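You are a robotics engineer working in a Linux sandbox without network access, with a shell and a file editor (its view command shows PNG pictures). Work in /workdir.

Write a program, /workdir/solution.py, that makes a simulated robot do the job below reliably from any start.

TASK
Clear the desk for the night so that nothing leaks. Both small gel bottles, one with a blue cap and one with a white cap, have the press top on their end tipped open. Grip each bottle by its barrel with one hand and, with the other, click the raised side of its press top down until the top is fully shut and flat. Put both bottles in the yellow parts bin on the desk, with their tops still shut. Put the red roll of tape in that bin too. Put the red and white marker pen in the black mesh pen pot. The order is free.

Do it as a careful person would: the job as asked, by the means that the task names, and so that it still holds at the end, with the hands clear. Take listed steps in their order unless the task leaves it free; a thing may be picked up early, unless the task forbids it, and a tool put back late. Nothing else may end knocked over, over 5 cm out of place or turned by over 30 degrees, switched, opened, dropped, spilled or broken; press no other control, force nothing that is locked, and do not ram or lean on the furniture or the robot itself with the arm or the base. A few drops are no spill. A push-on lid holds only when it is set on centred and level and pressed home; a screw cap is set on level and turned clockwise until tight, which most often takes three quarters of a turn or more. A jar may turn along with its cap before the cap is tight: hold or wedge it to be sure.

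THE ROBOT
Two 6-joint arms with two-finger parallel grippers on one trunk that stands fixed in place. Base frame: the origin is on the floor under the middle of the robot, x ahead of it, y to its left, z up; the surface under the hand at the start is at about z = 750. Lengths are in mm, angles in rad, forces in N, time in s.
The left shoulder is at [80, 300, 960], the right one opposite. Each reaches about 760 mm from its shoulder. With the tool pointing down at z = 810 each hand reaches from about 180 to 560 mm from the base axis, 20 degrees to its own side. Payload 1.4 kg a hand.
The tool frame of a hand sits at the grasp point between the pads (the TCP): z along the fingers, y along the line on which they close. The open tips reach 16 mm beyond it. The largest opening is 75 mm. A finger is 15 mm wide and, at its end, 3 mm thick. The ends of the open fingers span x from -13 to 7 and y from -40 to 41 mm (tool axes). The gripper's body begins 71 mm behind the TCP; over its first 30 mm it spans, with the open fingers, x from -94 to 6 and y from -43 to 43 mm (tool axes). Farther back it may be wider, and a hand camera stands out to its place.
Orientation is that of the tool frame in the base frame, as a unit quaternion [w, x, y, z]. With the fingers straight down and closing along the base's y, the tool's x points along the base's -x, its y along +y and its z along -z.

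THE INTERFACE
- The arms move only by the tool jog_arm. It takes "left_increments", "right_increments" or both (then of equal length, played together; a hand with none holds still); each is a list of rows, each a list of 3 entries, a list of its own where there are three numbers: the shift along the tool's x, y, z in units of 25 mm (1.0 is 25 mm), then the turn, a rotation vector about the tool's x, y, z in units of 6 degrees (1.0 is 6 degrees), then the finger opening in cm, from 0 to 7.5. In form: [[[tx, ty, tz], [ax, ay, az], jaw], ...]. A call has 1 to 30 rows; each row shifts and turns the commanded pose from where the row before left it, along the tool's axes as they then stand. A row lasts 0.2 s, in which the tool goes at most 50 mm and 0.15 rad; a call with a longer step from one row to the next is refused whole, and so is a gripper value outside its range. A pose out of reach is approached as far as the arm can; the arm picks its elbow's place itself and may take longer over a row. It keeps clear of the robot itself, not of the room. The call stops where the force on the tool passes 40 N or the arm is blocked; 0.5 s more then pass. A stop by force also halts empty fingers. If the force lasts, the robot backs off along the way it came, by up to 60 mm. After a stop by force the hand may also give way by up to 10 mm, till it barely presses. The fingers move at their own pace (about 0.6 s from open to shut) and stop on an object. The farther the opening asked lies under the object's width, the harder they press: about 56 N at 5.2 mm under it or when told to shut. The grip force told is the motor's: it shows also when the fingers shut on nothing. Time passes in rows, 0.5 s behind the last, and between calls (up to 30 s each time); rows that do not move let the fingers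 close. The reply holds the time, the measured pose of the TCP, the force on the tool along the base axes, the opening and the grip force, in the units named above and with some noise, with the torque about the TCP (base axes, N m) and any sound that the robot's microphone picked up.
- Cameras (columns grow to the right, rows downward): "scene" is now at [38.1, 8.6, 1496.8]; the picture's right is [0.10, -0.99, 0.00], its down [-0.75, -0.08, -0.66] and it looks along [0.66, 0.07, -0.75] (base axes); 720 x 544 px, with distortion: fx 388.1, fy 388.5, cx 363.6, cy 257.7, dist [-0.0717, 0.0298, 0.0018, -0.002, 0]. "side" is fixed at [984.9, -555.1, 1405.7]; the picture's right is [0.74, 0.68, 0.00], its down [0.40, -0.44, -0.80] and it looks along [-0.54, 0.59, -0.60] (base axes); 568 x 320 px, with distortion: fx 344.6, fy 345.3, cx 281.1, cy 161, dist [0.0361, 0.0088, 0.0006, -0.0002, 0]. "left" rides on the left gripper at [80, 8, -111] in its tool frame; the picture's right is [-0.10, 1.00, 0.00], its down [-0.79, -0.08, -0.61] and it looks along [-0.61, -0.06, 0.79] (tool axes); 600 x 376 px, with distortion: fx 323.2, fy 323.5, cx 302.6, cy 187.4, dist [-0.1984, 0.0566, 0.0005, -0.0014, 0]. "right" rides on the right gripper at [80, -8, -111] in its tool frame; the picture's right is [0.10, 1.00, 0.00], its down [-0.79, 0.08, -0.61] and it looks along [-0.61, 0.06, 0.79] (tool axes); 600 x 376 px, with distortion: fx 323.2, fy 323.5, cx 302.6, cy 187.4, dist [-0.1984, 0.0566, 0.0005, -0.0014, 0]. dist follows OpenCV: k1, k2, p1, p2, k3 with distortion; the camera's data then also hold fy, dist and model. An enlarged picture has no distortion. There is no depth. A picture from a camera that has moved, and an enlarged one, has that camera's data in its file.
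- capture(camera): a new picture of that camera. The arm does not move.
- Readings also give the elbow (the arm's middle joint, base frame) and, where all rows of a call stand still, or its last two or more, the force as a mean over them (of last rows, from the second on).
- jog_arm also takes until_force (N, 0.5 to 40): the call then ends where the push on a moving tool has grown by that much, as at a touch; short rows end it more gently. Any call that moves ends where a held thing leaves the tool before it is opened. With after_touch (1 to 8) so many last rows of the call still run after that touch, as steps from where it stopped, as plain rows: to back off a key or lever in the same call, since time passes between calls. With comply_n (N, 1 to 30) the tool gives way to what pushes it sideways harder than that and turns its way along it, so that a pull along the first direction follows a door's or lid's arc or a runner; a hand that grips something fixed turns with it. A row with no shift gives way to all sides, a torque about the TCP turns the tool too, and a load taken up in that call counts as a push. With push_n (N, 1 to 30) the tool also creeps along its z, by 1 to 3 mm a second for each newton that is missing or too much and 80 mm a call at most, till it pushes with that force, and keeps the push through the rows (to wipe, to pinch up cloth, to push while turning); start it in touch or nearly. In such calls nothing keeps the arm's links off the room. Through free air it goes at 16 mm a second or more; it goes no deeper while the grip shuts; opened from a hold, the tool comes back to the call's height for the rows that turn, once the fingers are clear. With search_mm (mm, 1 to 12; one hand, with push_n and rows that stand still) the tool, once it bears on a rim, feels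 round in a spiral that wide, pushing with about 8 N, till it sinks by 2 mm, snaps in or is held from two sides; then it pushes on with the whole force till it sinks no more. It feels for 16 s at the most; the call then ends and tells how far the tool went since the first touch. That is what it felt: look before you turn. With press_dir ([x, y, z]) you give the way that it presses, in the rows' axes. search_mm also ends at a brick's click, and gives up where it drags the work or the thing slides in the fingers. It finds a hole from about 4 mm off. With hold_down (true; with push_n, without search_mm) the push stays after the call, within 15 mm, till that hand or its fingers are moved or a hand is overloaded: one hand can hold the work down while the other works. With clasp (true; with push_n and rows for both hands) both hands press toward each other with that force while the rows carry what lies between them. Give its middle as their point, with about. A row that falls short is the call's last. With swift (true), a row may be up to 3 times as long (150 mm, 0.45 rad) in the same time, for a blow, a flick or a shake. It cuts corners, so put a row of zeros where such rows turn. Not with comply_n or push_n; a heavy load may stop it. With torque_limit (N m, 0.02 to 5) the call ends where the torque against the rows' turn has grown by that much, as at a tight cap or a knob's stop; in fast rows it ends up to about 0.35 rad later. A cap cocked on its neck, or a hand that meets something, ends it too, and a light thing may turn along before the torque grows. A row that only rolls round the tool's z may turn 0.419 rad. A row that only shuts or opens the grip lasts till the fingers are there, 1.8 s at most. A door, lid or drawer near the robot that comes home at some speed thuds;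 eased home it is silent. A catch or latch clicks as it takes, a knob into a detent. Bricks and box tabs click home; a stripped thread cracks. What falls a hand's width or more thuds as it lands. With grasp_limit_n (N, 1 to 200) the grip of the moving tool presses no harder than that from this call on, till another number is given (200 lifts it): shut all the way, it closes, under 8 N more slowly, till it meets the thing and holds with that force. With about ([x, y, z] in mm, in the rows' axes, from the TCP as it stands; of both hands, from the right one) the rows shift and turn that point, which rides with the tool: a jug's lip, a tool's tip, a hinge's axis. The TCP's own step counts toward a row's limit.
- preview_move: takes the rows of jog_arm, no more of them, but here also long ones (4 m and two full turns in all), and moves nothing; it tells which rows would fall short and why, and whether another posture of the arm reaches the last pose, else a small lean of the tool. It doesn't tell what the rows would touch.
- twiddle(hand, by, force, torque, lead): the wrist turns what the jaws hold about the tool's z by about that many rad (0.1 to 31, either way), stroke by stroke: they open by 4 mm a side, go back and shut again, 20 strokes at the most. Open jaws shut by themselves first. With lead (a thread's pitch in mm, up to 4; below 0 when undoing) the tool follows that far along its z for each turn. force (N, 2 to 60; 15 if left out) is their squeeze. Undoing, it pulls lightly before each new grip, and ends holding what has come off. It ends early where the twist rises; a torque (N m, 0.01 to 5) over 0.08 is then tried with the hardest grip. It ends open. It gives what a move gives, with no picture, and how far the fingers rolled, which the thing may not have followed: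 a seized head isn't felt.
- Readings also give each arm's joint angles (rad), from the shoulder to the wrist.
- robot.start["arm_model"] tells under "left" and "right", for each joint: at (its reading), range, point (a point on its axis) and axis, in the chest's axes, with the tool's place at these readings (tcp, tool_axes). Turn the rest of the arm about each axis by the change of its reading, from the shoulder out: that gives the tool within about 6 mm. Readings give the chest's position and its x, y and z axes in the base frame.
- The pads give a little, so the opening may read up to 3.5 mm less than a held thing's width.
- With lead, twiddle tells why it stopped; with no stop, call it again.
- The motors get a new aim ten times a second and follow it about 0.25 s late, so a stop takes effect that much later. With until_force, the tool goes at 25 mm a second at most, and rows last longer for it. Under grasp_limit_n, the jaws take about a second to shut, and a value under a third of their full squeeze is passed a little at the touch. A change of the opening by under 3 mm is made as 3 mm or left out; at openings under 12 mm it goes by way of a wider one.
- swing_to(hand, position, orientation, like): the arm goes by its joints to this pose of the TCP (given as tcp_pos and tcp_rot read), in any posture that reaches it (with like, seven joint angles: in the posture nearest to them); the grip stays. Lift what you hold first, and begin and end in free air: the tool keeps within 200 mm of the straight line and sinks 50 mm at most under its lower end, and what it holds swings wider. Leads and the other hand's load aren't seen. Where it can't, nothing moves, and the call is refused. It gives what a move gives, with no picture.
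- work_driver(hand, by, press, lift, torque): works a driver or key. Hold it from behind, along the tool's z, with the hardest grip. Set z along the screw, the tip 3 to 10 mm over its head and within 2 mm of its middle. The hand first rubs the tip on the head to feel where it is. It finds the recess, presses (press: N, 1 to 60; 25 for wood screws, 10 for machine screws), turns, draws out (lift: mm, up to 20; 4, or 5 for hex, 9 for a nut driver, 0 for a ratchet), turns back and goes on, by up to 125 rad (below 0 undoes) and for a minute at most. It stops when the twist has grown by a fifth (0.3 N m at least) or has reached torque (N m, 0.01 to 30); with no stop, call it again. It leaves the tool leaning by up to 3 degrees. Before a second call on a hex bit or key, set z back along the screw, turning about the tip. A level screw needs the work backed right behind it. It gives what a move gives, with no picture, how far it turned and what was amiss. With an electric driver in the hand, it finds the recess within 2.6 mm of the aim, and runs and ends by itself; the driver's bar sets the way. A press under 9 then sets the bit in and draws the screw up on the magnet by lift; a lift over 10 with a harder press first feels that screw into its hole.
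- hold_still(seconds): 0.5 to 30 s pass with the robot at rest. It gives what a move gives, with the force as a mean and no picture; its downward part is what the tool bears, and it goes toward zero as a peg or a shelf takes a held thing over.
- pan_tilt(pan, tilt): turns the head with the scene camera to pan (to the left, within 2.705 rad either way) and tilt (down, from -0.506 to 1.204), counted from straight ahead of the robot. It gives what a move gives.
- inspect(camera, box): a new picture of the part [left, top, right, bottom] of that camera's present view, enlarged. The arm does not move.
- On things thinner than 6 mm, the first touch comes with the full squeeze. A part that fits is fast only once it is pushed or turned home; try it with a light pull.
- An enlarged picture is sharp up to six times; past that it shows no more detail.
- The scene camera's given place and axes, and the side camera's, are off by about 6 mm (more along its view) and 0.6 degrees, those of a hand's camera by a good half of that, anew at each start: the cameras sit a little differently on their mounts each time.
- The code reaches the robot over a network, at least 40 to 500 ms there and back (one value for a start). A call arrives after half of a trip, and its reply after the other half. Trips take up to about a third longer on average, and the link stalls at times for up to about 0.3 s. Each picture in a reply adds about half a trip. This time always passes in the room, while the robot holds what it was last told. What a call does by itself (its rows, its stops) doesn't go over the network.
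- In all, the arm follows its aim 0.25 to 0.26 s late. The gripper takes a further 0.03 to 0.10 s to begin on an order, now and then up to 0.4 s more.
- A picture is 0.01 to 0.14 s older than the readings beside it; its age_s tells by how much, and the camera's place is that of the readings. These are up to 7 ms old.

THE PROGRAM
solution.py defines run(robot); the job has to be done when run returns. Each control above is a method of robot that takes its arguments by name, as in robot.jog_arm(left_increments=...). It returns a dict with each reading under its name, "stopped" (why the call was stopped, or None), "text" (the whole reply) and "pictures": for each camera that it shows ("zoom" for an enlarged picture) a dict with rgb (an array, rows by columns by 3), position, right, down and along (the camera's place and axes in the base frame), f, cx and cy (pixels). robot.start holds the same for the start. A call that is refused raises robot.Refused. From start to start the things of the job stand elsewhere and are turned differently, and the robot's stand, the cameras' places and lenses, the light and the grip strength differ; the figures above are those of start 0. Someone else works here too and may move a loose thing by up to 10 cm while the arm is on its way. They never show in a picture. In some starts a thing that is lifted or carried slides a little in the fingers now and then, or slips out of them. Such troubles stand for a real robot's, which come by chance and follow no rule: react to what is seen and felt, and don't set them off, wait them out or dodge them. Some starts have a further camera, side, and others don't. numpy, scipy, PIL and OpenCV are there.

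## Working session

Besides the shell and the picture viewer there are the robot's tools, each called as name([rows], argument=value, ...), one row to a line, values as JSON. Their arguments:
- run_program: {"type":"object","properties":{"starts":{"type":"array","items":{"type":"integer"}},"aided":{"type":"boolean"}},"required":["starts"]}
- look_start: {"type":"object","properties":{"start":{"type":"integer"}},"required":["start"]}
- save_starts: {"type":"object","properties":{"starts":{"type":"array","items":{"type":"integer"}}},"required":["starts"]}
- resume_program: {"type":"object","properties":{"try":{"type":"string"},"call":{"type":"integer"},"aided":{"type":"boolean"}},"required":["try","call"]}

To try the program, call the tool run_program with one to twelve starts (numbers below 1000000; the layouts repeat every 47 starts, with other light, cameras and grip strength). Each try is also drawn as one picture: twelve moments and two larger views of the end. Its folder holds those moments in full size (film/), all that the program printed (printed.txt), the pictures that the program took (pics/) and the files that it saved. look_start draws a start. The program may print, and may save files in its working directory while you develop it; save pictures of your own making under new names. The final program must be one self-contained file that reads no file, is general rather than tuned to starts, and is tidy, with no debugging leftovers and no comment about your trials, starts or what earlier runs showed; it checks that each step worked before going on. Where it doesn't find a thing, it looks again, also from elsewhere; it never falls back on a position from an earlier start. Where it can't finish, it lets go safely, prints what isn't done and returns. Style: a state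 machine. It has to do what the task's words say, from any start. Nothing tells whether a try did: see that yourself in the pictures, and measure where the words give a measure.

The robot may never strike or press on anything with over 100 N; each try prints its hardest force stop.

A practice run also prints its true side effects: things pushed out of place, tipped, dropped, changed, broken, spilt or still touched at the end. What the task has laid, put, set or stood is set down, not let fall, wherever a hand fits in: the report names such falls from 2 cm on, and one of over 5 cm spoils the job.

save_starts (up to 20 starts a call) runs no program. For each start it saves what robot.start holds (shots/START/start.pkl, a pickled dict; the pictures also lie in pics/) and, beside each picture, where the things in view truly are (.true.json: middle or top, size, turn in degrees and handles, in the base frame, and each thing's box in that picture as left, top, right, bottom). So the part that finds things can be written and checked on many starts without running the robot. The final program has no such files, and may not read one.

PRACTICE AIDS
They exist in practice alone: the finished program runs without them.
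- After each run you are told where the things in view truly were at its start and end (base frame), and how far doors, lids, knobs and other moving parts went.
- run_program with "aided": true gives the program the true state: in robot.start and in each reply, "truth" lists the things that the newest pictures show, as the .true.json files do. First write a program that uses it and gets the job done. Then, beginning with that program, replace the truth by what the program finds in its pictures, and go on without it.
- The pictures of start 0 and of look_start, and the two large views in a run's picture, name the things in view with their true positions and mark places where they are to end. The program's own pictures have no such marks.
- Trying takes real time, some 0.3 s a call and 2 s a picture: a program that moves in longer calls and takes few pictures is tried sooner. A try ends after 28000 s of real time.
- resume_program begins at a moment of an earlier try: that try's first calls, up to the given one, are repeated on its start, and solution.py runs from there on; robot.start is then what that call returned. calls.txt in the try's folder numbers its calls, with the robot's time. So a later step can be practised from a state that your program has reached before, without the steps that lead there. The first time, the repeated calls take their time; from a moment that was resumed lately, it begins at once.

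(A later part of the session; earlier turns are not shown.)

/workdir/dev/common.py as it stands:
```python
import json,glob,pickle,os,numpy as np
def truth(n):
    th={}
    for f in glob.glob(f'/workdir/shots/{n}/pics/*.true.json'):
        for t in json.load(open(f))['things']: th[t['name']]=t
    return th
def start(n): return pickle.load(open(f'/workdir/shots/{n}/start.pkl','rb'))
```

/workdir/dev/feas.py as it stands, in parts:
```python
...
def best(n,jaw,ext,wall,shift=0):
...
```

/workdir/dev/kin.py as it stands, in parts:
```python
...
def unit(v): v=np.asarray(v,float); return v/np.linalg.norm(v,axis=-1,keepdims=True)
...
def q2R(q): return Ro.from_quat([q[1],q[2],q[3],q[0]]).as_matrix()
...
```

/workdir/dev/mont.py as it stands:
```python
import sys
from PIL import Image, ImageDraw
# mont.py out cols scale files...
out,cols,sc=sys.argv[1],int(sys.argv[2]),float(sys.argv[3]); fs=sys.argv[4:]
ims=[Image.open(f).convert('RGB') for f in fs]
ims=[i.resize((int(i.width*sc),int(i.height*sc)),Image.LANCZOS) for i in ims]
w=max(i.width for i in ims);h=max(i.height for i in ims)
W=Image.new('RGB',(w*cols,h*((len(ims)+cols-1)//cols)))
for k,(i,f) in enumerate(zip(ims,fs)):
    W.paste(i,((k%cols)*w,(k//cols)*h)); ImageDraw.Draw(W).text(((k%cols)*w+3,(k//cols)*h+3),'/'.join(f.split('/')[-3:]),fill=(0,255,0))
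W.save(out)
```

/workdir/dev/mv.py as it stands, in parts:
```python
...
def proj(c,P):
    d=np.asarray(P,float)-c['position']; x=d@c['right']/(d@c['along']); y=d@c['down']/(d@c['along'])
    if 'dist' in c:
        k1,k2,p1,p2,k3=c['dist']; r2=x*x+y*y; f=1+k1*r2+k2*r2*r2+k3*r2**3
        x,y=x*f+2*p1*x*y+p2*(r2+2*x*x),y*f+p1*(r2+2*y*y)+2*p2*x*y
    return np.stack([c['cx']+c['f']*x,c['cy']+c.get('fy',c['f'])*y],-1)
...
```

```bash
cd /workdir
cat > dev/camerr.py <<'E'
import sys,pickle; sys.path.insert(0,'/workdir/dev')
from kin import *
exec(open('/workdir/dev/mv.py').read())
from scipy.optimize import least_squares
np.set_printoptions(precision=1,suppress=True,linewidth=200)
def pts(t):
    n=t['name']
    if 'size' not in t: return None
    sx,sy,sz=t['size']; a=np.linspace(0,2*np.pi,48)
    if n in('insulating tape','pen pot','rechargeable battery','large steel washer'):
        P=np.array([[sx/2*np.cos(b),sy/2*np.sin(b),s*sz/2] for b in a for s in(-1,1)])
    elif n in ('parts bin',): P=np.array([[i*(sx/2-3),j*(sy/2-1),k*sz/2] for i in(-1,1) for j in (-1,1) for k in (-1,1)])
    elif n=='marker pen': P=np.array([[s*sx/2*.99,8*np.cos(b),8*np.sin(b)] for b in a for s in(-1,1)])
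    elif 'cap' in n: P=np.array([[11.5*np.cos(b),11.5*np.sin(b),s] for b in a for s in(-10,16)])
    elif 'bottle' in n: P=np.array([[18*np.cos(b),12*np.sin(b),s] for b in a for s in(-44,25)]+[[7*np.cos(b),7*np.sin(b),44] for b in a])
    else: return None
    return P@Ro.from_euler('z',t['yaw'],degrees=True).as_matrix().T+t['centre']
def corr(c,x):
    R=Ro.from_rotvec(x[3:6]).as_matrix(); d=dict(c); d['position']=c['position']+x[:3]
    for k in('right','down','along'): d[k]=R@c[k]
    return d
def fit(c,th):
    H,W=c['rgb'].shape[:2]; obs=[]
    for t in th.values():
        P=pts(t)
        if P is None or 'box' not in t: continue
        b=np.array(t['box'],float); uv=proj(c,P)
        if ((P-c['position'])@c['along']).min()<40: continue
        ok=np.array([b[0]>2,b[1]>2,b[2]<W-3,b[3]<H-3])
        if not ok.all(): continue
        obs.append((P,b,t['name']))
    def res(x):
        d=corr(c,x); out=[]
        for P,b,n in obs:
            uv=proj(d,P); out.append(np.r_[uv.min(0),uv.max(0)]-b)
        return np.r_[np.concatenate(out),x[:3]/20]
    if len(obs)<3: return None
    s=least_squares(res,np.zeros(6),loss='cauchy',f_scale=1.0,x_scale=[1,1,1,.005,.005,.005])
    s=least_squares(res,least_squares(res,np.zeros(6),loss='soft_l1',x_scale=[1,1,1,.005,.005,.005]).x,loss='cauchy',f_scale=1.0,x_scale=[1,1,1,.005,.005,.005])
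    return s.x,s.fun,obs
if __name__=='__main__':
  for n in (3,12,43):
    D=pickle.load(open(f'/workdir/runs/008_start{n}/data.pkl','rb'))
    x,f,obs=fit(D['scene'][0][1],D['scene'][0][2]); print(n,'scene',x[:3],np.degrees(x[3:]))
    if n==3:
        for i,o in enumerate(obs): print('  ',o[2],f[4*i:4*i+4])
    for o in D['hand']:
        r=fit(o['pic'],o['truth'])
        if r is None or len(r[2])<5: continue
        x,f,obs=r; h=o['hand']; p=np.array(o['read'][h+'_tcp_pos']); R=q2R(o['read'][h+'_tcp_rot'])
        dR=Ro.from_rotvec(x[3:]).as_matrix(); pt=o['pic']['position']+x[:3]+dR@(p-o['pic']['position'])
        print(h[0],len(obs),'med %.1f'%np.median(np.abs(f)),'q',np.degrees(np.delete(o['read'][h+'_joint angles'],2)).round(),'dTCP',pt-p,'tool',R.T@(pt-p),'rot',np.degrees(x[3:]),'tool',np.degrees(R.T@x[3:]))
E
python3 dev/camerr.py
```

```text
Traceback (most recent call last):
  File "/workdir/dev/camerr.py", line 44, in <module>
    x,f,obs=fit(D['scene'][0][1],D['scene'][0][2]); print(n,'scene',x[:3],np.degrees(x[3:]))
    ^^^^^^^
TypeError: cannot unpack non-iterable NoneType object
```

```bash
cd /workdir; python3 - <<'E'
import pickle
D=pickle.load(open('/workdir/runs/008_start3/data.pkl','rb'))
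print(D['scene'][0][2]['insulating tape'],D['scene'][1][2]['insulating tape'],D['hand'][0]['truth'].keys())
E
ls runs/008_start3/pics | head -20 | tr '\n' ' '
```

```text
{'name': 'insulating tape', 'centre': [296.0, 132.0, 759.0], 'size': [62.0, 62.0, 19.0], 'yaw': -15.0, 'tilt': 0, 'foot_top_z': [750.0, 769.0]} {'name': 'insulating tape', 'centre': [296.0, 132.0, 759.0], 'size': [62.0, 62.0, 19.0], 'yaw': -15.0, 'tilt': 0, 'foot_top_z': [750.0, 769.0]} dict_keys(['hand gel bottle', 'blue press top', 'parts bin', 'nearly empty gel bottle', 'white press top', 'insulating tape', 'marker pen', 'pen pot', 'gel bottle cap', 'white gel bottle cap', 'large steel washer', 'rechargeable battery', 'small usb plug'])
000_left.json 000_left.png 000_right.json 000_right.png 000_scene.json 000_scene.png 000_side.json 000_side.png 005_scene.json 005_scene.png 006_zoom.json 006_zoom.png 007_zoom.json 007_zoom.png 008_zoom.json 008_zoom.png 009_zoom.json 009_zoom.png 010_zoom.json 010_zoom.png 
```

```bash
cd /workdir; python3 dev/mont.py view/a.png 4 0.75 runs/008_start12/pics/005_scene.png runs/008_start12/pics/0{06,07,08,09,10,11,12}_zoom.png runs/008_start43/pics/0{06,07,08,11}_zoom.png; ls runs/008_start12/pics/*zoom.png | tail -24 | head -16 | xargs python3 dev/mont.py view/b.png 4 0.85
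```

```text
(no output)
```

View /workdir/view/a.png

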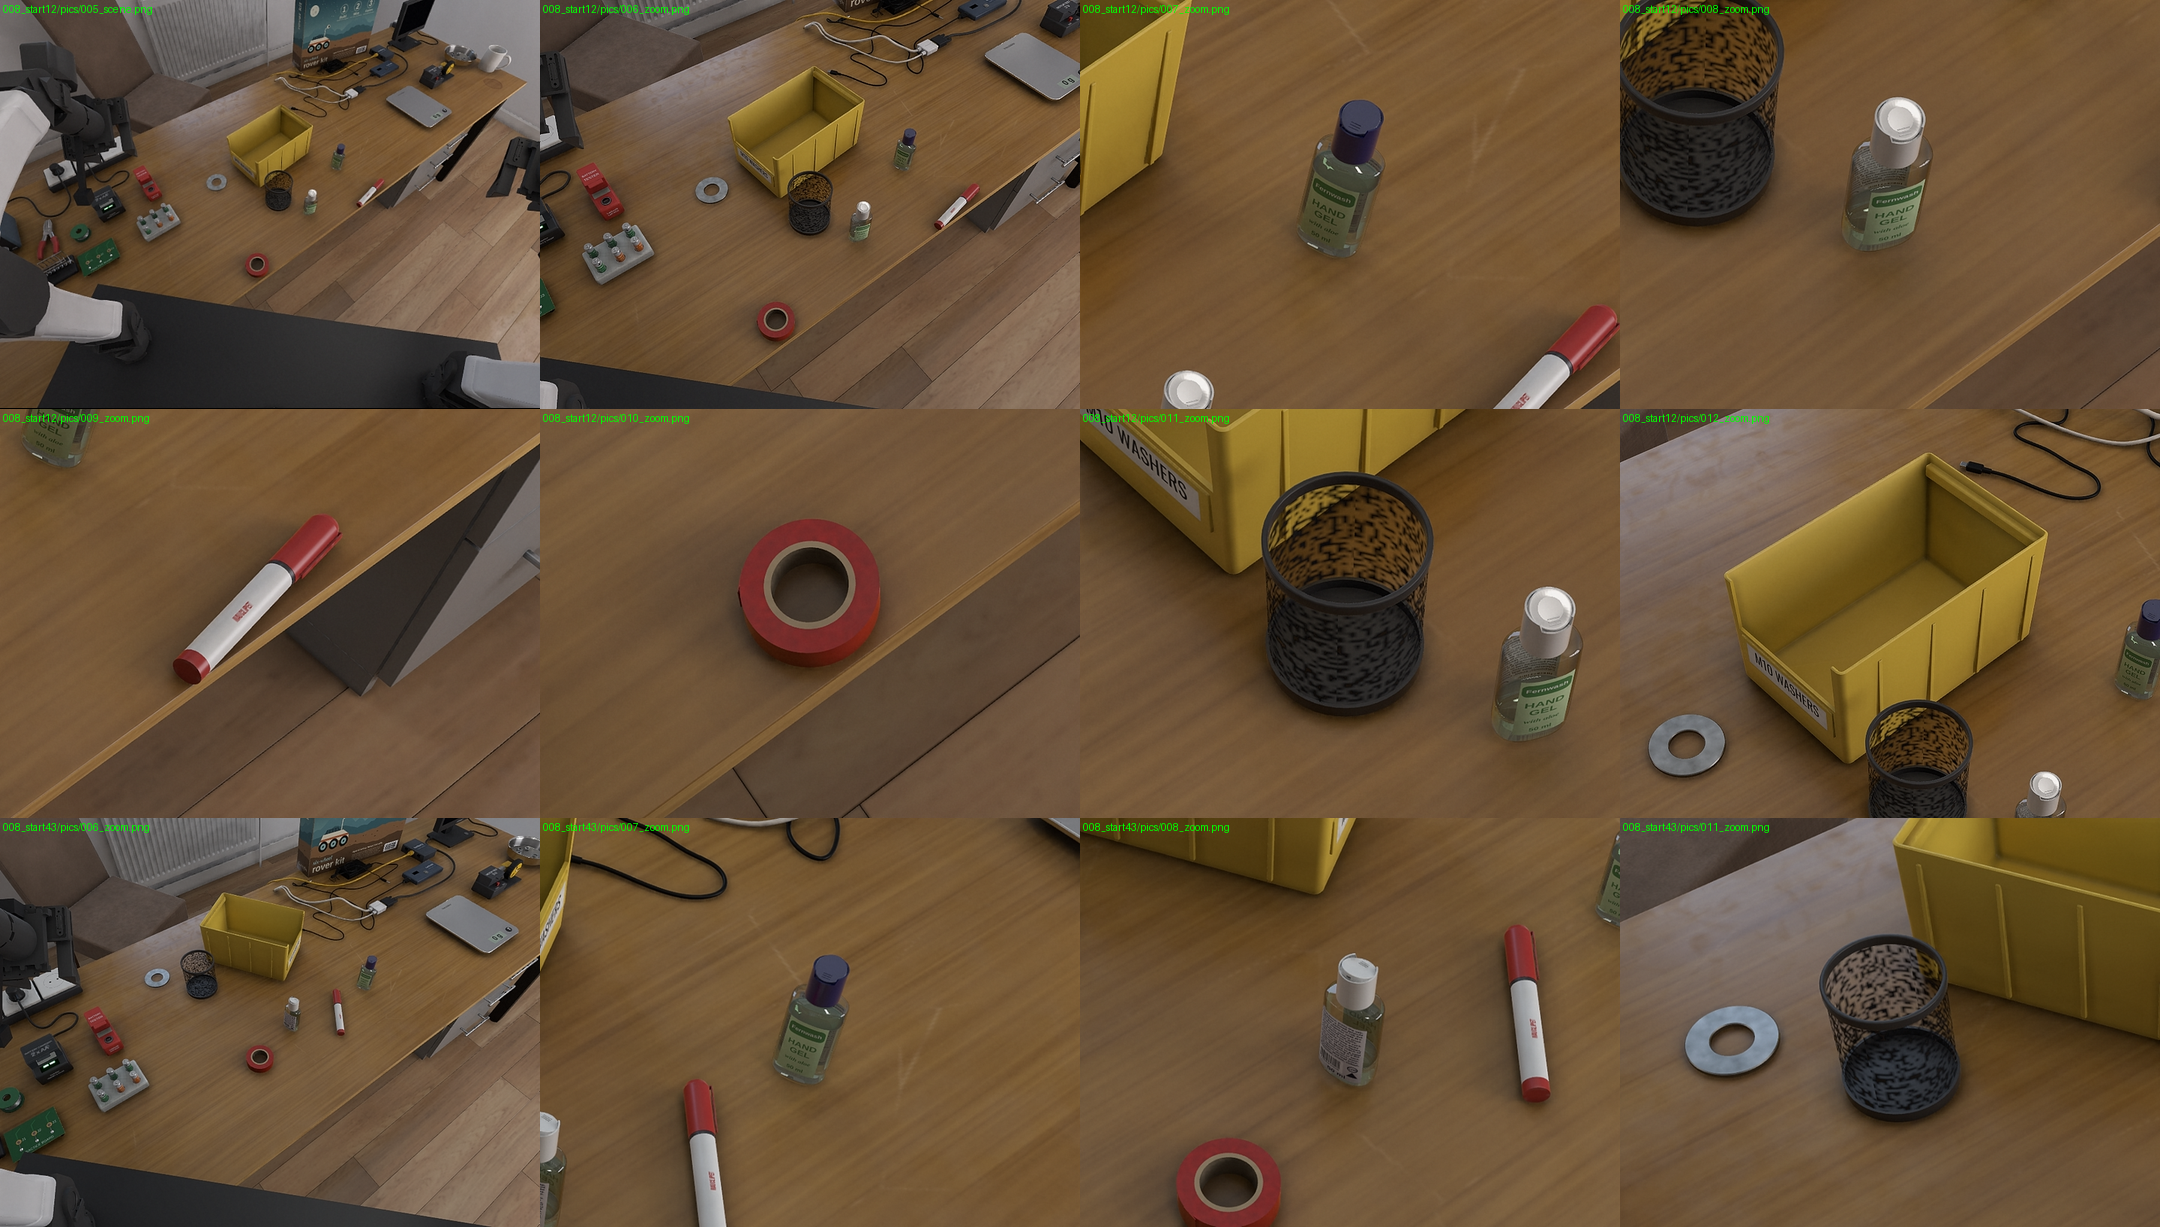

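View /workdir/view/b.png

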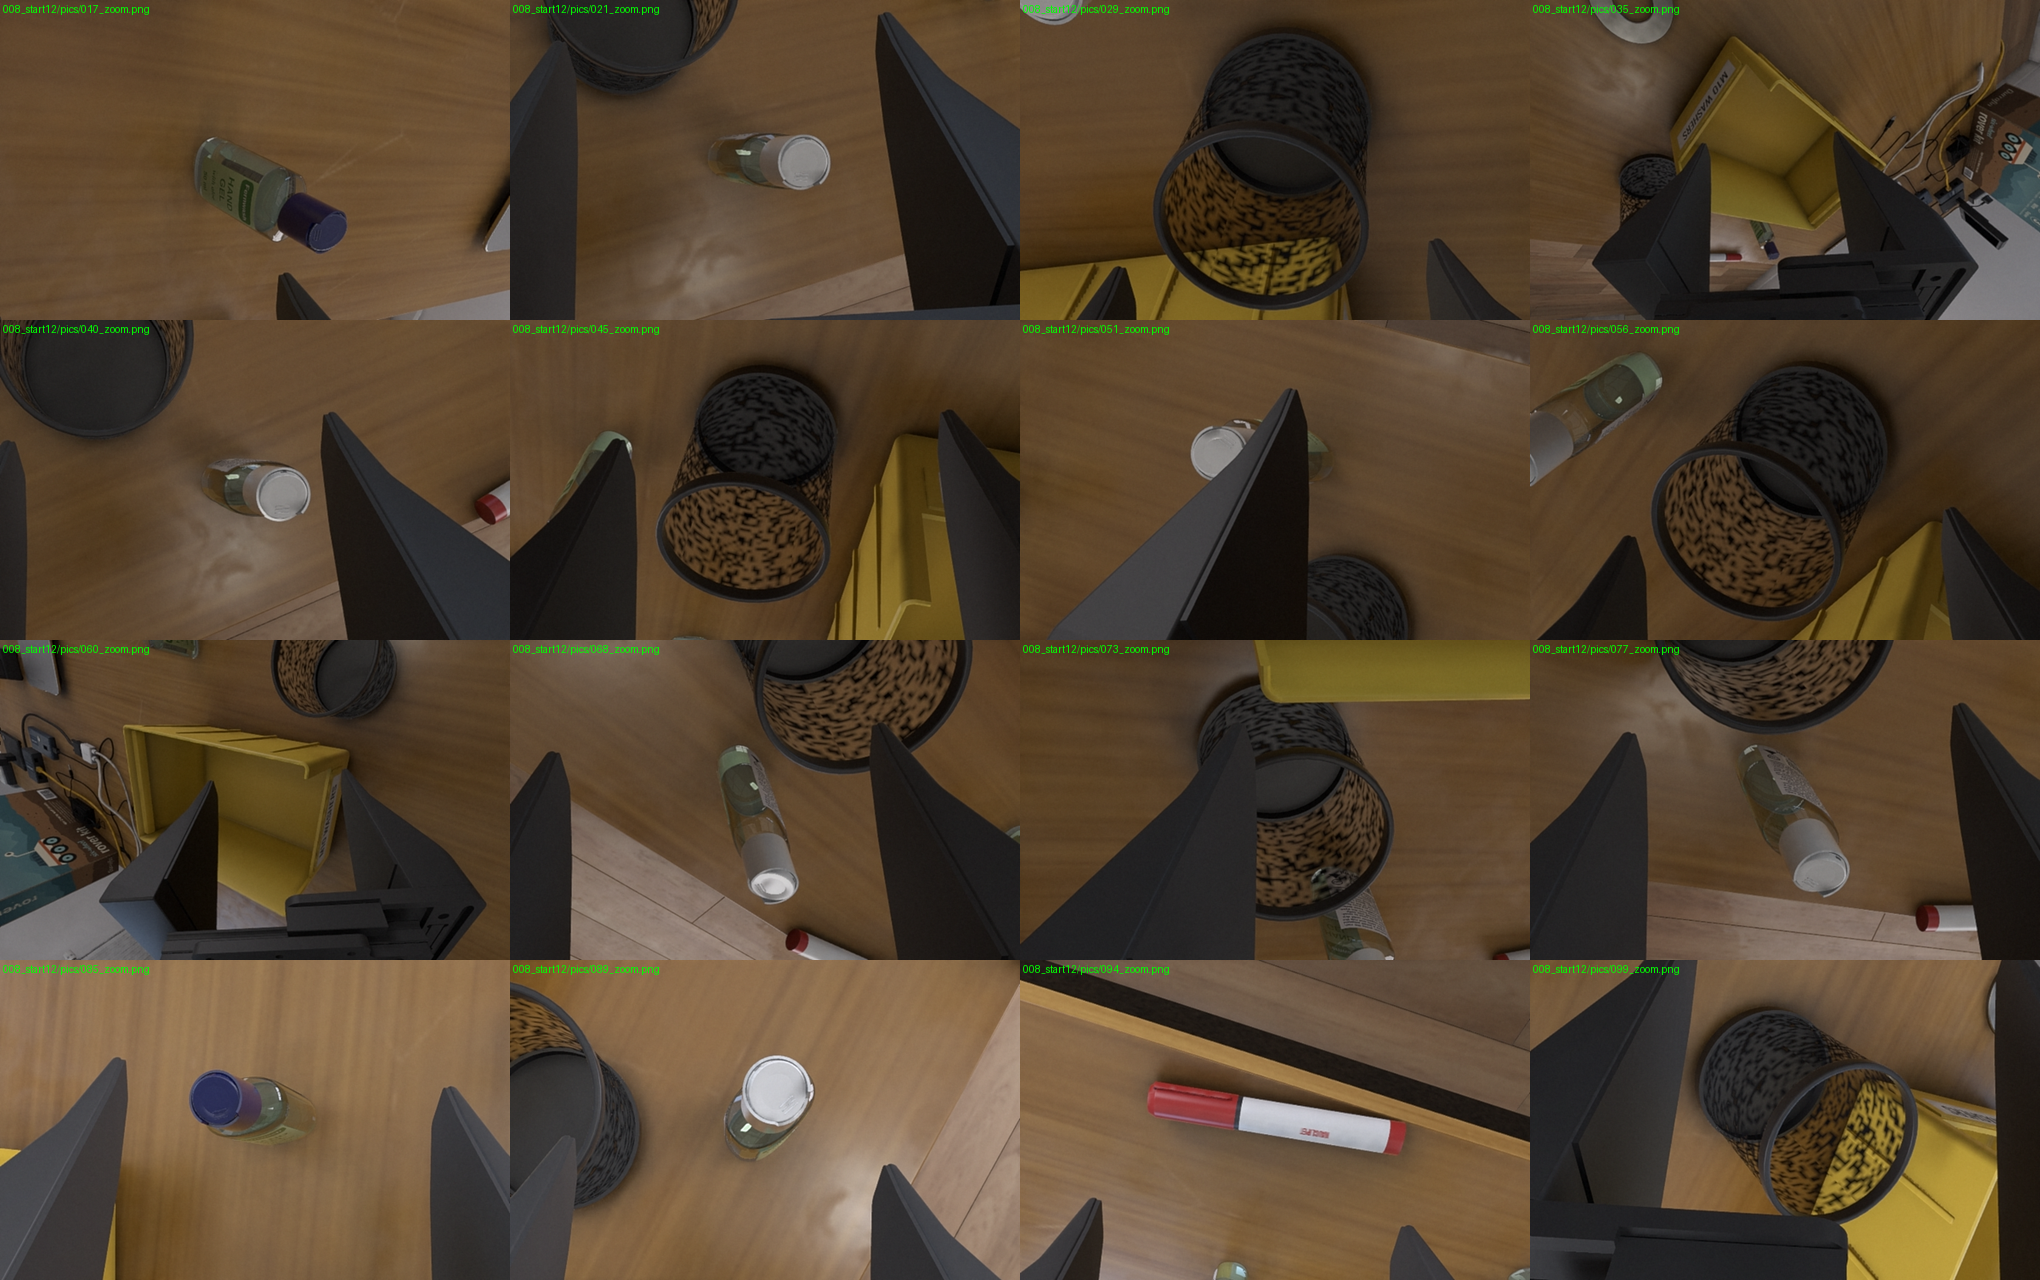

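```bash
cd /workdir; cat > dev/colstat.py <<'E'
import sys; sys.path.insert(0,'/workdir/dev')
from common import *
import cv2
np.set_printoptions(precision=2,suppress=True,linewidth=200)
S={}
for n in sorted(int(x) for x in os.listdir('/workdir/shots')):
    s=start(n)
    for cam in ('scene','left','right'):
        rgb=s['pictures'][cam]['rgb']; hsv=cv2.cvtColor(cv2.GaussianBlur(rgb,(0,0),0.7).astype(np.float32)/255,cv2.COLOR_RGB2HSV)
        for t in json.load(open(f'/workdir/shots/{n}/pics/000_{cam}.true.json'))['things']:
            if 'box' not in t: continue
            l,tp,r,b=t['box']; l=max(l,0);tp=max(tp,0); px=hsv[tp:b,l:r].reshape(-1,3).copy(); px[:,0]=(px[:,0]+60)%360-60
            if len(px)<50: continue
            h,sa,v=px.T; nm=t['name']; sel=None
            if nm=='insulating tape':
                sel=(h<12)&(sa>.3); d=(h>15)&(h<45)&(sa>.3)
                if d.sum()>20: S.setdefault(('desk',cam=='scene'),[]).append(np.median(px[d],0))
            if nm=='marker pen':
                sel=(h<12)&(sa>.35); d=(h>15)&(h<45)&(sa>.3)
                if d.sum()>20: S.setdefault(('desk2',cam=='scene'),[]).append(np.median(px[d],0))
                d=(sa<.22)&(v>.35)
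                if d.sum()>20: S.setdefault(('markerwhite',cam=='scene'),[]).append(np.median(px[d],0))
            if nm=='parts bin': sel=(h>38)&(h<70)&(sa>.5)
            if nm=='gel bottle cap': sel=(h>200)&(sa>.2)
            if nm=='white gel bottle cap': sel=(sa<.25)&(v>.3)
            if nm=='pen pot': sel=(sa<.3)&(v<.3)
            if sel is not None and sel.sum()>25: S.setdefault((nm,cam=='scene'),[]).append(np.median(px[sel],0))
for k in sorted(S):
    a=np.array(S[k]); print(k,len(a),'h',np.percentile(a[:,0],[0,10,50,90,100]),'s',np.percentile(a[:,1],[0,10,50,90,100]),'v',np.percentile(a[:,2],[0,10,50,90,100]))
print({(start(n)['pictures']['scene']['f'],start(n)['pictures']['left']['f']) for n in range(6)})
print([n for n in os.listdir('/workdir/shots') if 'side' not in start(n)['pictures']])
E
python3 dev/colstat.py
```

```text
('desk', False) 49 h [25.88 27.18 28.89 31.87 35.68] s [0.38 0.4  0.47 0.53 0.59] v [0.22 0.27 0.37 0.46 0.49]
('desk', True) 52 h [23.23 24.79 26.67 28.63 31.28] s [0.41 0.45 0.5  0.57 0.59] v [0.24 0.27 0.3  0.33 0.42]
('desk2', False) 92 h [22.   27.7  30.   32.46 38.46] s [0.36 0.45 0.52 0.6  0.74] v [0.18 0.33 0.42 0.49 0.59]
('desk2', True) 49 h [23.52 27.89 30.   31.69 34.88] s [0.34 0.44 0.49 0.55 0.57] v [0.32 0.36 0.4  0.45 0.5 ]
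('gel bottle cap', False) 11 h [233.68 243.   245.62 249.73 253.85] s [0.34 0.35 0.44 0.52 0.53] v [0.2  0.2  0.26 0.29 0.29]
('gel bottle cap', True) 12 h [242.86 247.28 250.58 253.27 254.17] s [0.26 0.3  0.34 0.42 0.5 ] v [0.21 0.22 0.25 0.3  0.3 ]
('insulating tape', False) 46 h [-2.77  0.77  1.71  4.53  6.35] s [0.54 0.56 0.61 0.65 0.89] v [0.34 0.41 0.48 0.53 0.65]
('insulating tape', True) 52 h [2.79 3.51 4.4  5.7  6.1 ] s [0.58 0.6  0.64 0.67 0.69] v [0.34 0.38 0.42 0.47 0.55]
('marker pen', False) 86 h [-3.75  0.31  2.35  4.93  6.67] s [0.44 0.56 0.62 0.69 0.76] v [0.23 0.35 0.46 0.57 0.66]
('marker pen', True) 52 h [0.81 1.46 2.98 4.83 5.65] s [0.51 0.55 0.58 0.63 0.67] v [0.34 0.41 0.46 0.53 0.62]
('markerwhite', False) 84 h [-17.14   0.    22.16 208.5  255.  ] s [0.02 0.03 0.06 0.11 0.16] v [0.41 0.52 0.64 0.75 0.85]
('markerwhite', True) 52 h [ -4.29   0.11  17.82  32.31 205.71] s [0.03 0.04 0.06 0.1  0.17] v [0.47 0.55 0.64 0.7  0.8 ]
('parts bin', False) 102 h [38.26 40.   42.14 44.99 50.83] s [0.63 0.68 0.71 0.76 0.79] v [0.27 0.34 0.49 0.66 0.78]
('parts bin', True) 52 h [38.71 40.57 42.23 43.98 46.92] s [0.68 0.7  0.72 0.76 0.78] v [0.33 0.4  0.45 0.54 0.62]
('pen pot', False) 65 h [-20.     0.    22.5  216.55 220.  ] s [0.04 0.06 0.09 0.16 0.2 ] v [0.1  0.12 0.16 0.21 0.25]
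('pen pot', True) 52 h [  0.     0.    28.85 227.7  240.  ] s [0.03 0.05 0.08 0.13 0.17] v [0.09 0.13 0.15 0.18 0.21]
('white gel bottle cap', False) 17 h [17.65 20.18 25.   28.5  60.  ] s [0.03 0.05 0.12 0.15 0.18] v [0.38 0.4  0.48 0.57 0.61]
('white gel bottle cap', True) 23 h [  8.9   18.77  25.    36.6  120.  ] s [0.04 0.05 0.08 0.12 0.14] v [0.51 0.53 0.59 0.65 0.8 ]
{(406.0, 323.2), (301.5, 323.2), (363.6, 323.2), (388.1, 323.2), (318.6, 323.2), (360.2, 323.2)}
[]
```

```bash
cd /workdir
cat > dev/vis0.py <<'E'
import sys,pickle; sys.path.insert(0,'/workdir/dev')
from kin import *
import cv2, copy
from scipy.optimize import least_squares
from scipy.ndimage import map_coordinates
def ramp(x,a,b): return np.clip((x-a)/(b-a),0,1)
class View:
    def __init__(s,pic):
        s.rgb=pic['rgb']; s.h,s.w=s.rgb.shape[:2]
        s.pos=np.array(pic['position'],float)
        s.R=Ro.from_matrix(np.stack([pic['right'],pic['down'],pic['along']],1)).as_matrix()
        s.f=np.array([pic['f'],pic.get('fy',pic['f'])]); s.c=np.array([pic['cx'],pic['cy']])
        s.dist=np.array(pic['dist'],float) if 'dist' in pic else None
        s.maps={}
    def moved(s,x):
        v=copy.copy(s); v.pos=s.pos+x[:3]; v.R=Ro.from_rotvec(x[3:]).as_matrix()@s.R; return v
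    def project(s,P):
        d=(np.asarray(P,float)-s.pos)@s.R; z=np.maximum(d[...,2],1.0); x,y=d[...,0]/z,d[...,1]/z
        if s.dist is not None:
            k1,k2,p1,p2,k3=s.dist; r2=np.minimum(x*x+y*y,3.0); f=1+k1*r2+k2*r2*r2+k3*r2**3
            x,y=x*f+2*p1*x*y+p2*(r2+2*x*x),y*f+p1*(r2+2*y*y)+2*p2*x*y
        return np.stack([x,y],-1)*s.f+s.c
    def colour(s,name):
        if not s.maps:
            hsv=cv2.cvtColor(cv2.GaussianBlur(s.rgb.astype(np.float32)/255,(0,0),0.8),cv2.COLOR_RGB2HSV)
            h,sa,v=(hsv[...,0]+60)%360-60,hsv[...,1],hsv[...,2]
            m=s.maps
            m['red']=ramp(h,20,10)*ramp(h,-40,-25)*ramp(sa,.25,.42)*ramp(v,.08,.14)
            m['yellow']=ramp(sa*h/60,.34,.46)*ramp(h,33,38)*ramp(h,70,60)*ramp(v,.1,.16)
            m['blue']=ramp(h,215,230)*ramp(h,299,280)*ramp(sa,.12,.26)
            m['white']=ramp(sa,.36,.2)*ramp(v,.22,.32)
            m['dark']=ramp(sa,.45,.25)*ramp(v,.34,.24)
            m['green']=ramp(h,50,65)*ramp(h,170,150)*ramp(sa,.08,.16)
        return s.maps[name]
    def sample(s,img,uv): return map_coordinates(img,[uv[...,1],uv[...,0]],order=1,mode='nearest')
def rings(*rz,n=32,squash=1.0):
    a=np.arange(n)*2*np.pi/n
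    return np.vstack([np.c_[r*np.cos(a),r*squash*np.sin(a),np.full(n,z)] for r,z in rz])
def block(x0,x1,y0,y1,z0,z1): return np.array([[x,y,z] for x in(x0,x1) for y in (y0,y1) for z in (z0,z1)],float)
def outline(view,parts,p,R,step=6):
    """contour samples: object-frame points, image normals, colour"""
    hulls=[]
    for P,col in parts:
        uv=view.project(P@R.T+p).astype(np.float32); i=cv2.convexHull(uv,returnPoints=False)[:,0]; hulls.append((P[i],uv[i],col))
    out=[]
    for k,(P,uv,col) in enumerate(hulls):
        P=np.vstack([P,P[:1]]); uv=np.vstack([uv,uv[:1]]); seg=np.diff(uv,axis=0); ln=np.linalg.norm(seg,axis=1)+1e-9; cum=np.r_[0,np.cumsum(ln)]
        t=np.linspace(0,cum[-1],int(np.clip(cum[-1]/step,12,120)),endpoint=False); j=np.searchsorted(cum,t,side='right')-1
        Q=P[j]+(P[j+1]-P[j])*((t-cum[j])/ln[j])[:,None]; nrm=np.c_[seg[j,1],-seg[j,0]]/ln[j,None]
        q=view.project(Q@R.T+p); keep=(q>3).all(1)&(q[:,0]<view.w-4)&(q[:,1]<view.h-4)
        for m,(_,o,c2) in enumerate(hulls):
            if m!=k and c2==col:
                e=np.roll(o,-1,0)-o; en=unit(np.c_[e[:,1],-e[:,0]]+1e-9)
                keep&=(((q+2*nrm)[:,None]-o)*en).sum(-1).max(1)>0
        out.append((Q[keep],nrm[keep],col))
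    return out
def match(view,parts,p,R,reach,hide=None):
    Qs,Ns,Ts,Ws=[],[],[],[]; total=0
    for Q,nrm,col in outline(view,parts,p,R):
        if not len(Q): continue
        w=3; off=np.arange(-reach-w,reach+w+1); uv=view.project(Q@R.T+p)
        prof=view.sample(view.colour(col),uv[:,None]+nrm[:,None]*off[None,:,None])
        k=np.r_[np.ones(w),0,-np.ones(w)]/w
        resp=np.lib.stride_tricks.sliding_window_view(prof,2*w+1,axis=1)@k
        i=np.argmax(resp*(1-0.3*np.abs(off[w:-w])/reach),1); r=np.arange(len(i)); best=resp[r,i]
        win=prof[r[:,None],i[:,None]+np.arange(2*w+1)]; d=np.maximum(-np.diff(win,axis=1),0)**2
        sub=(d*(np.arange(2*w)-w+0.5)).sum(1)/(d.sum(1)+1e-9)
        T=uv+nrm*(i-reach+sub)[:,None]; vis=np.ones(len(Q),bool)
        if hide is not None: vis=view.sample(hide,uv)<.5
        ok=(best>0.3)&vis; total+=vis.sum()
        if hide is not None: ok&=view.sample(hide,T)<.5
        Qs.append(Q[ok]);Ns.append(nrm[ok]);Ts.append(T[ok]);Ws.append(best[ok])
    if not Qs: return np.zeros((0,3)),np.zeros((0,2)),np.zeros((0,2)),np.zeros(0),0
    return np.vstack(Qs),np.vstack(Ns),np.vstack(Ts),np.concatenate(Ws),total
def along_x(P): return P[:,[2,0,1]]
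MODELS={
 'insulating tape':[(rings((31,-9.5),(31,9.5)),'red')],
 'pen pot':[(rings((39,-49),(40,45),(39,49)),'dark')],
 'hand gel bottle':[(rings((11.5,32),(11.5,57)),'blue')],
 'nearly empty gel bottle':[(rings((11.5,32),(11.5,57)),'white')],
 'marker pen':[(along_x(rings((9,20),(9,60),(7,67.5))),'red'),(along_x(rings((8.2,-59),(8.2,17))),'white'),(along_x(rings((8,-67.5),(8,-59))),'red')],
 'parts bin':[(block(69,72,-117,117,-62.5,62.5),'yellow'),(block(-72,-69,-117,117,-62.5,62.5),'yellow'),(block(-72,72,114,117,-62.5,62.5),'yellow'),(block(-72,72,-117,-114,-62.5,3),'yellow'),(block(-72,72,-117,117,-62.5,-58),'yellow')]}
ZC={'insulating tape':759.5,'pen pot':799,'hand gel bottle':794.5,'nearly empty gel bottle':794.5,'marker pen':759,'parts bin':812.5}
def tpose(t): return np.array(t['centre'][:2]+[ZC[t['name']]]),Ro.from_euler('z',t['yaw'],degrees=True).as_matrix()
def draw(view,items,S=1):
    im=cv2.resize(view.rgb[...,::-1],None,fx=S,fy=S,interpolation=cv2.INTER_CUBIC)
    for parts,p,R in items:
        for Q,n,c in outline(view,parts,p,R,4):
            for u in view.project(Q@R.T+p): cv2.circle(im,tuple(((u+.5)*S-.5).round().astype(int)),1,(0,255,0),-1)
    return im
XS=np.array([1,1,1,.003,.003,.003])
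def fitcam(views,items,x0,reaches,hide=None,prior=(20,.1)):
    x=np.array(x0,float)
    for reach in reaches:
        M=[(v,p,R,match(v.moved(x),parts,p,R,reach,hide)) for v,its in zip(views,items) for parts,p,R in its]
        def res(x):
            return np.concatenate([((v.moved(x).project(Q@R.T+p)-T)*N).sum(1)*W for v,p,R,(Q,N,T,W,_) in M]+[(x[:3]-x0[:3])/prior[0],(x[3:]-x0[3:])/prior[1]])
        s=least_squares(res,x,loss='cauchy',f_scale=max(0.7,reach/5),x_scale=XS,max_nfev=10); x=s.x
    return x,(np.abs(s.fun)<1.5).sum()/max(1,sum(m[3][4] for m in M)),sum(m[3][4] for m in M)
E
cat > dev/t1.py <<'E'
from vis0 import *
np.set_printoptions(precision=2,suppress=True,linewidth=200)
ims=[]
for n in (3,12,43):
    D=pickle.load(open(f'/workdir/runs/008_start{n}/data.pkl','rb')); th=D['truth']
    views=[View(s[1]) for s in D['scene'][2:]]; items=[[(MODELS[s[0]],*tpose(th[s[0]]))] for s in D['scene'][2:]]
    x,q,_=fitcam(views,items,np.zeros(6),[50,40,25,15,8,5,4])
    print(n,x[:3],np.degrees(x[3:]),q); pickle.dump(x,open(f'/workdir/runs/008_start{n}/x.pkl','wb'))
    if n==12:
        for v,it in zip(views,items):
            v=v.moved(x); u=v.project(it[0][1]).astype(int); h=330 if len(it[0][0])==5 else 180
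            im=draw(v,it,2); im=cv2.getRectSubPix(im,(h*4,h*4),(float(u[0]*2),float(u[1]*2))); ims.append(cv2.resize(im,(640,640),interpolation=cv2.INTER_AREA))
cv2.imwrite('/workdir/view/a.png',np.vstack([np.hstack(ims[:3]),np.hstack(ims[3:])]))
E
cd dev; python3 t1.py
```

```text
3 [ 9.14 -0.6  11.86] [-0.17  1.39  0.34] 0.5153733528550513
12 [-4.29  7.09  1.27] [-0.49  0.46 -0.55] 0.5546448087431693
43 [3.22 1.11 3.1 ] [-0.13  0.21  0.03] 0.6491228070175439
```

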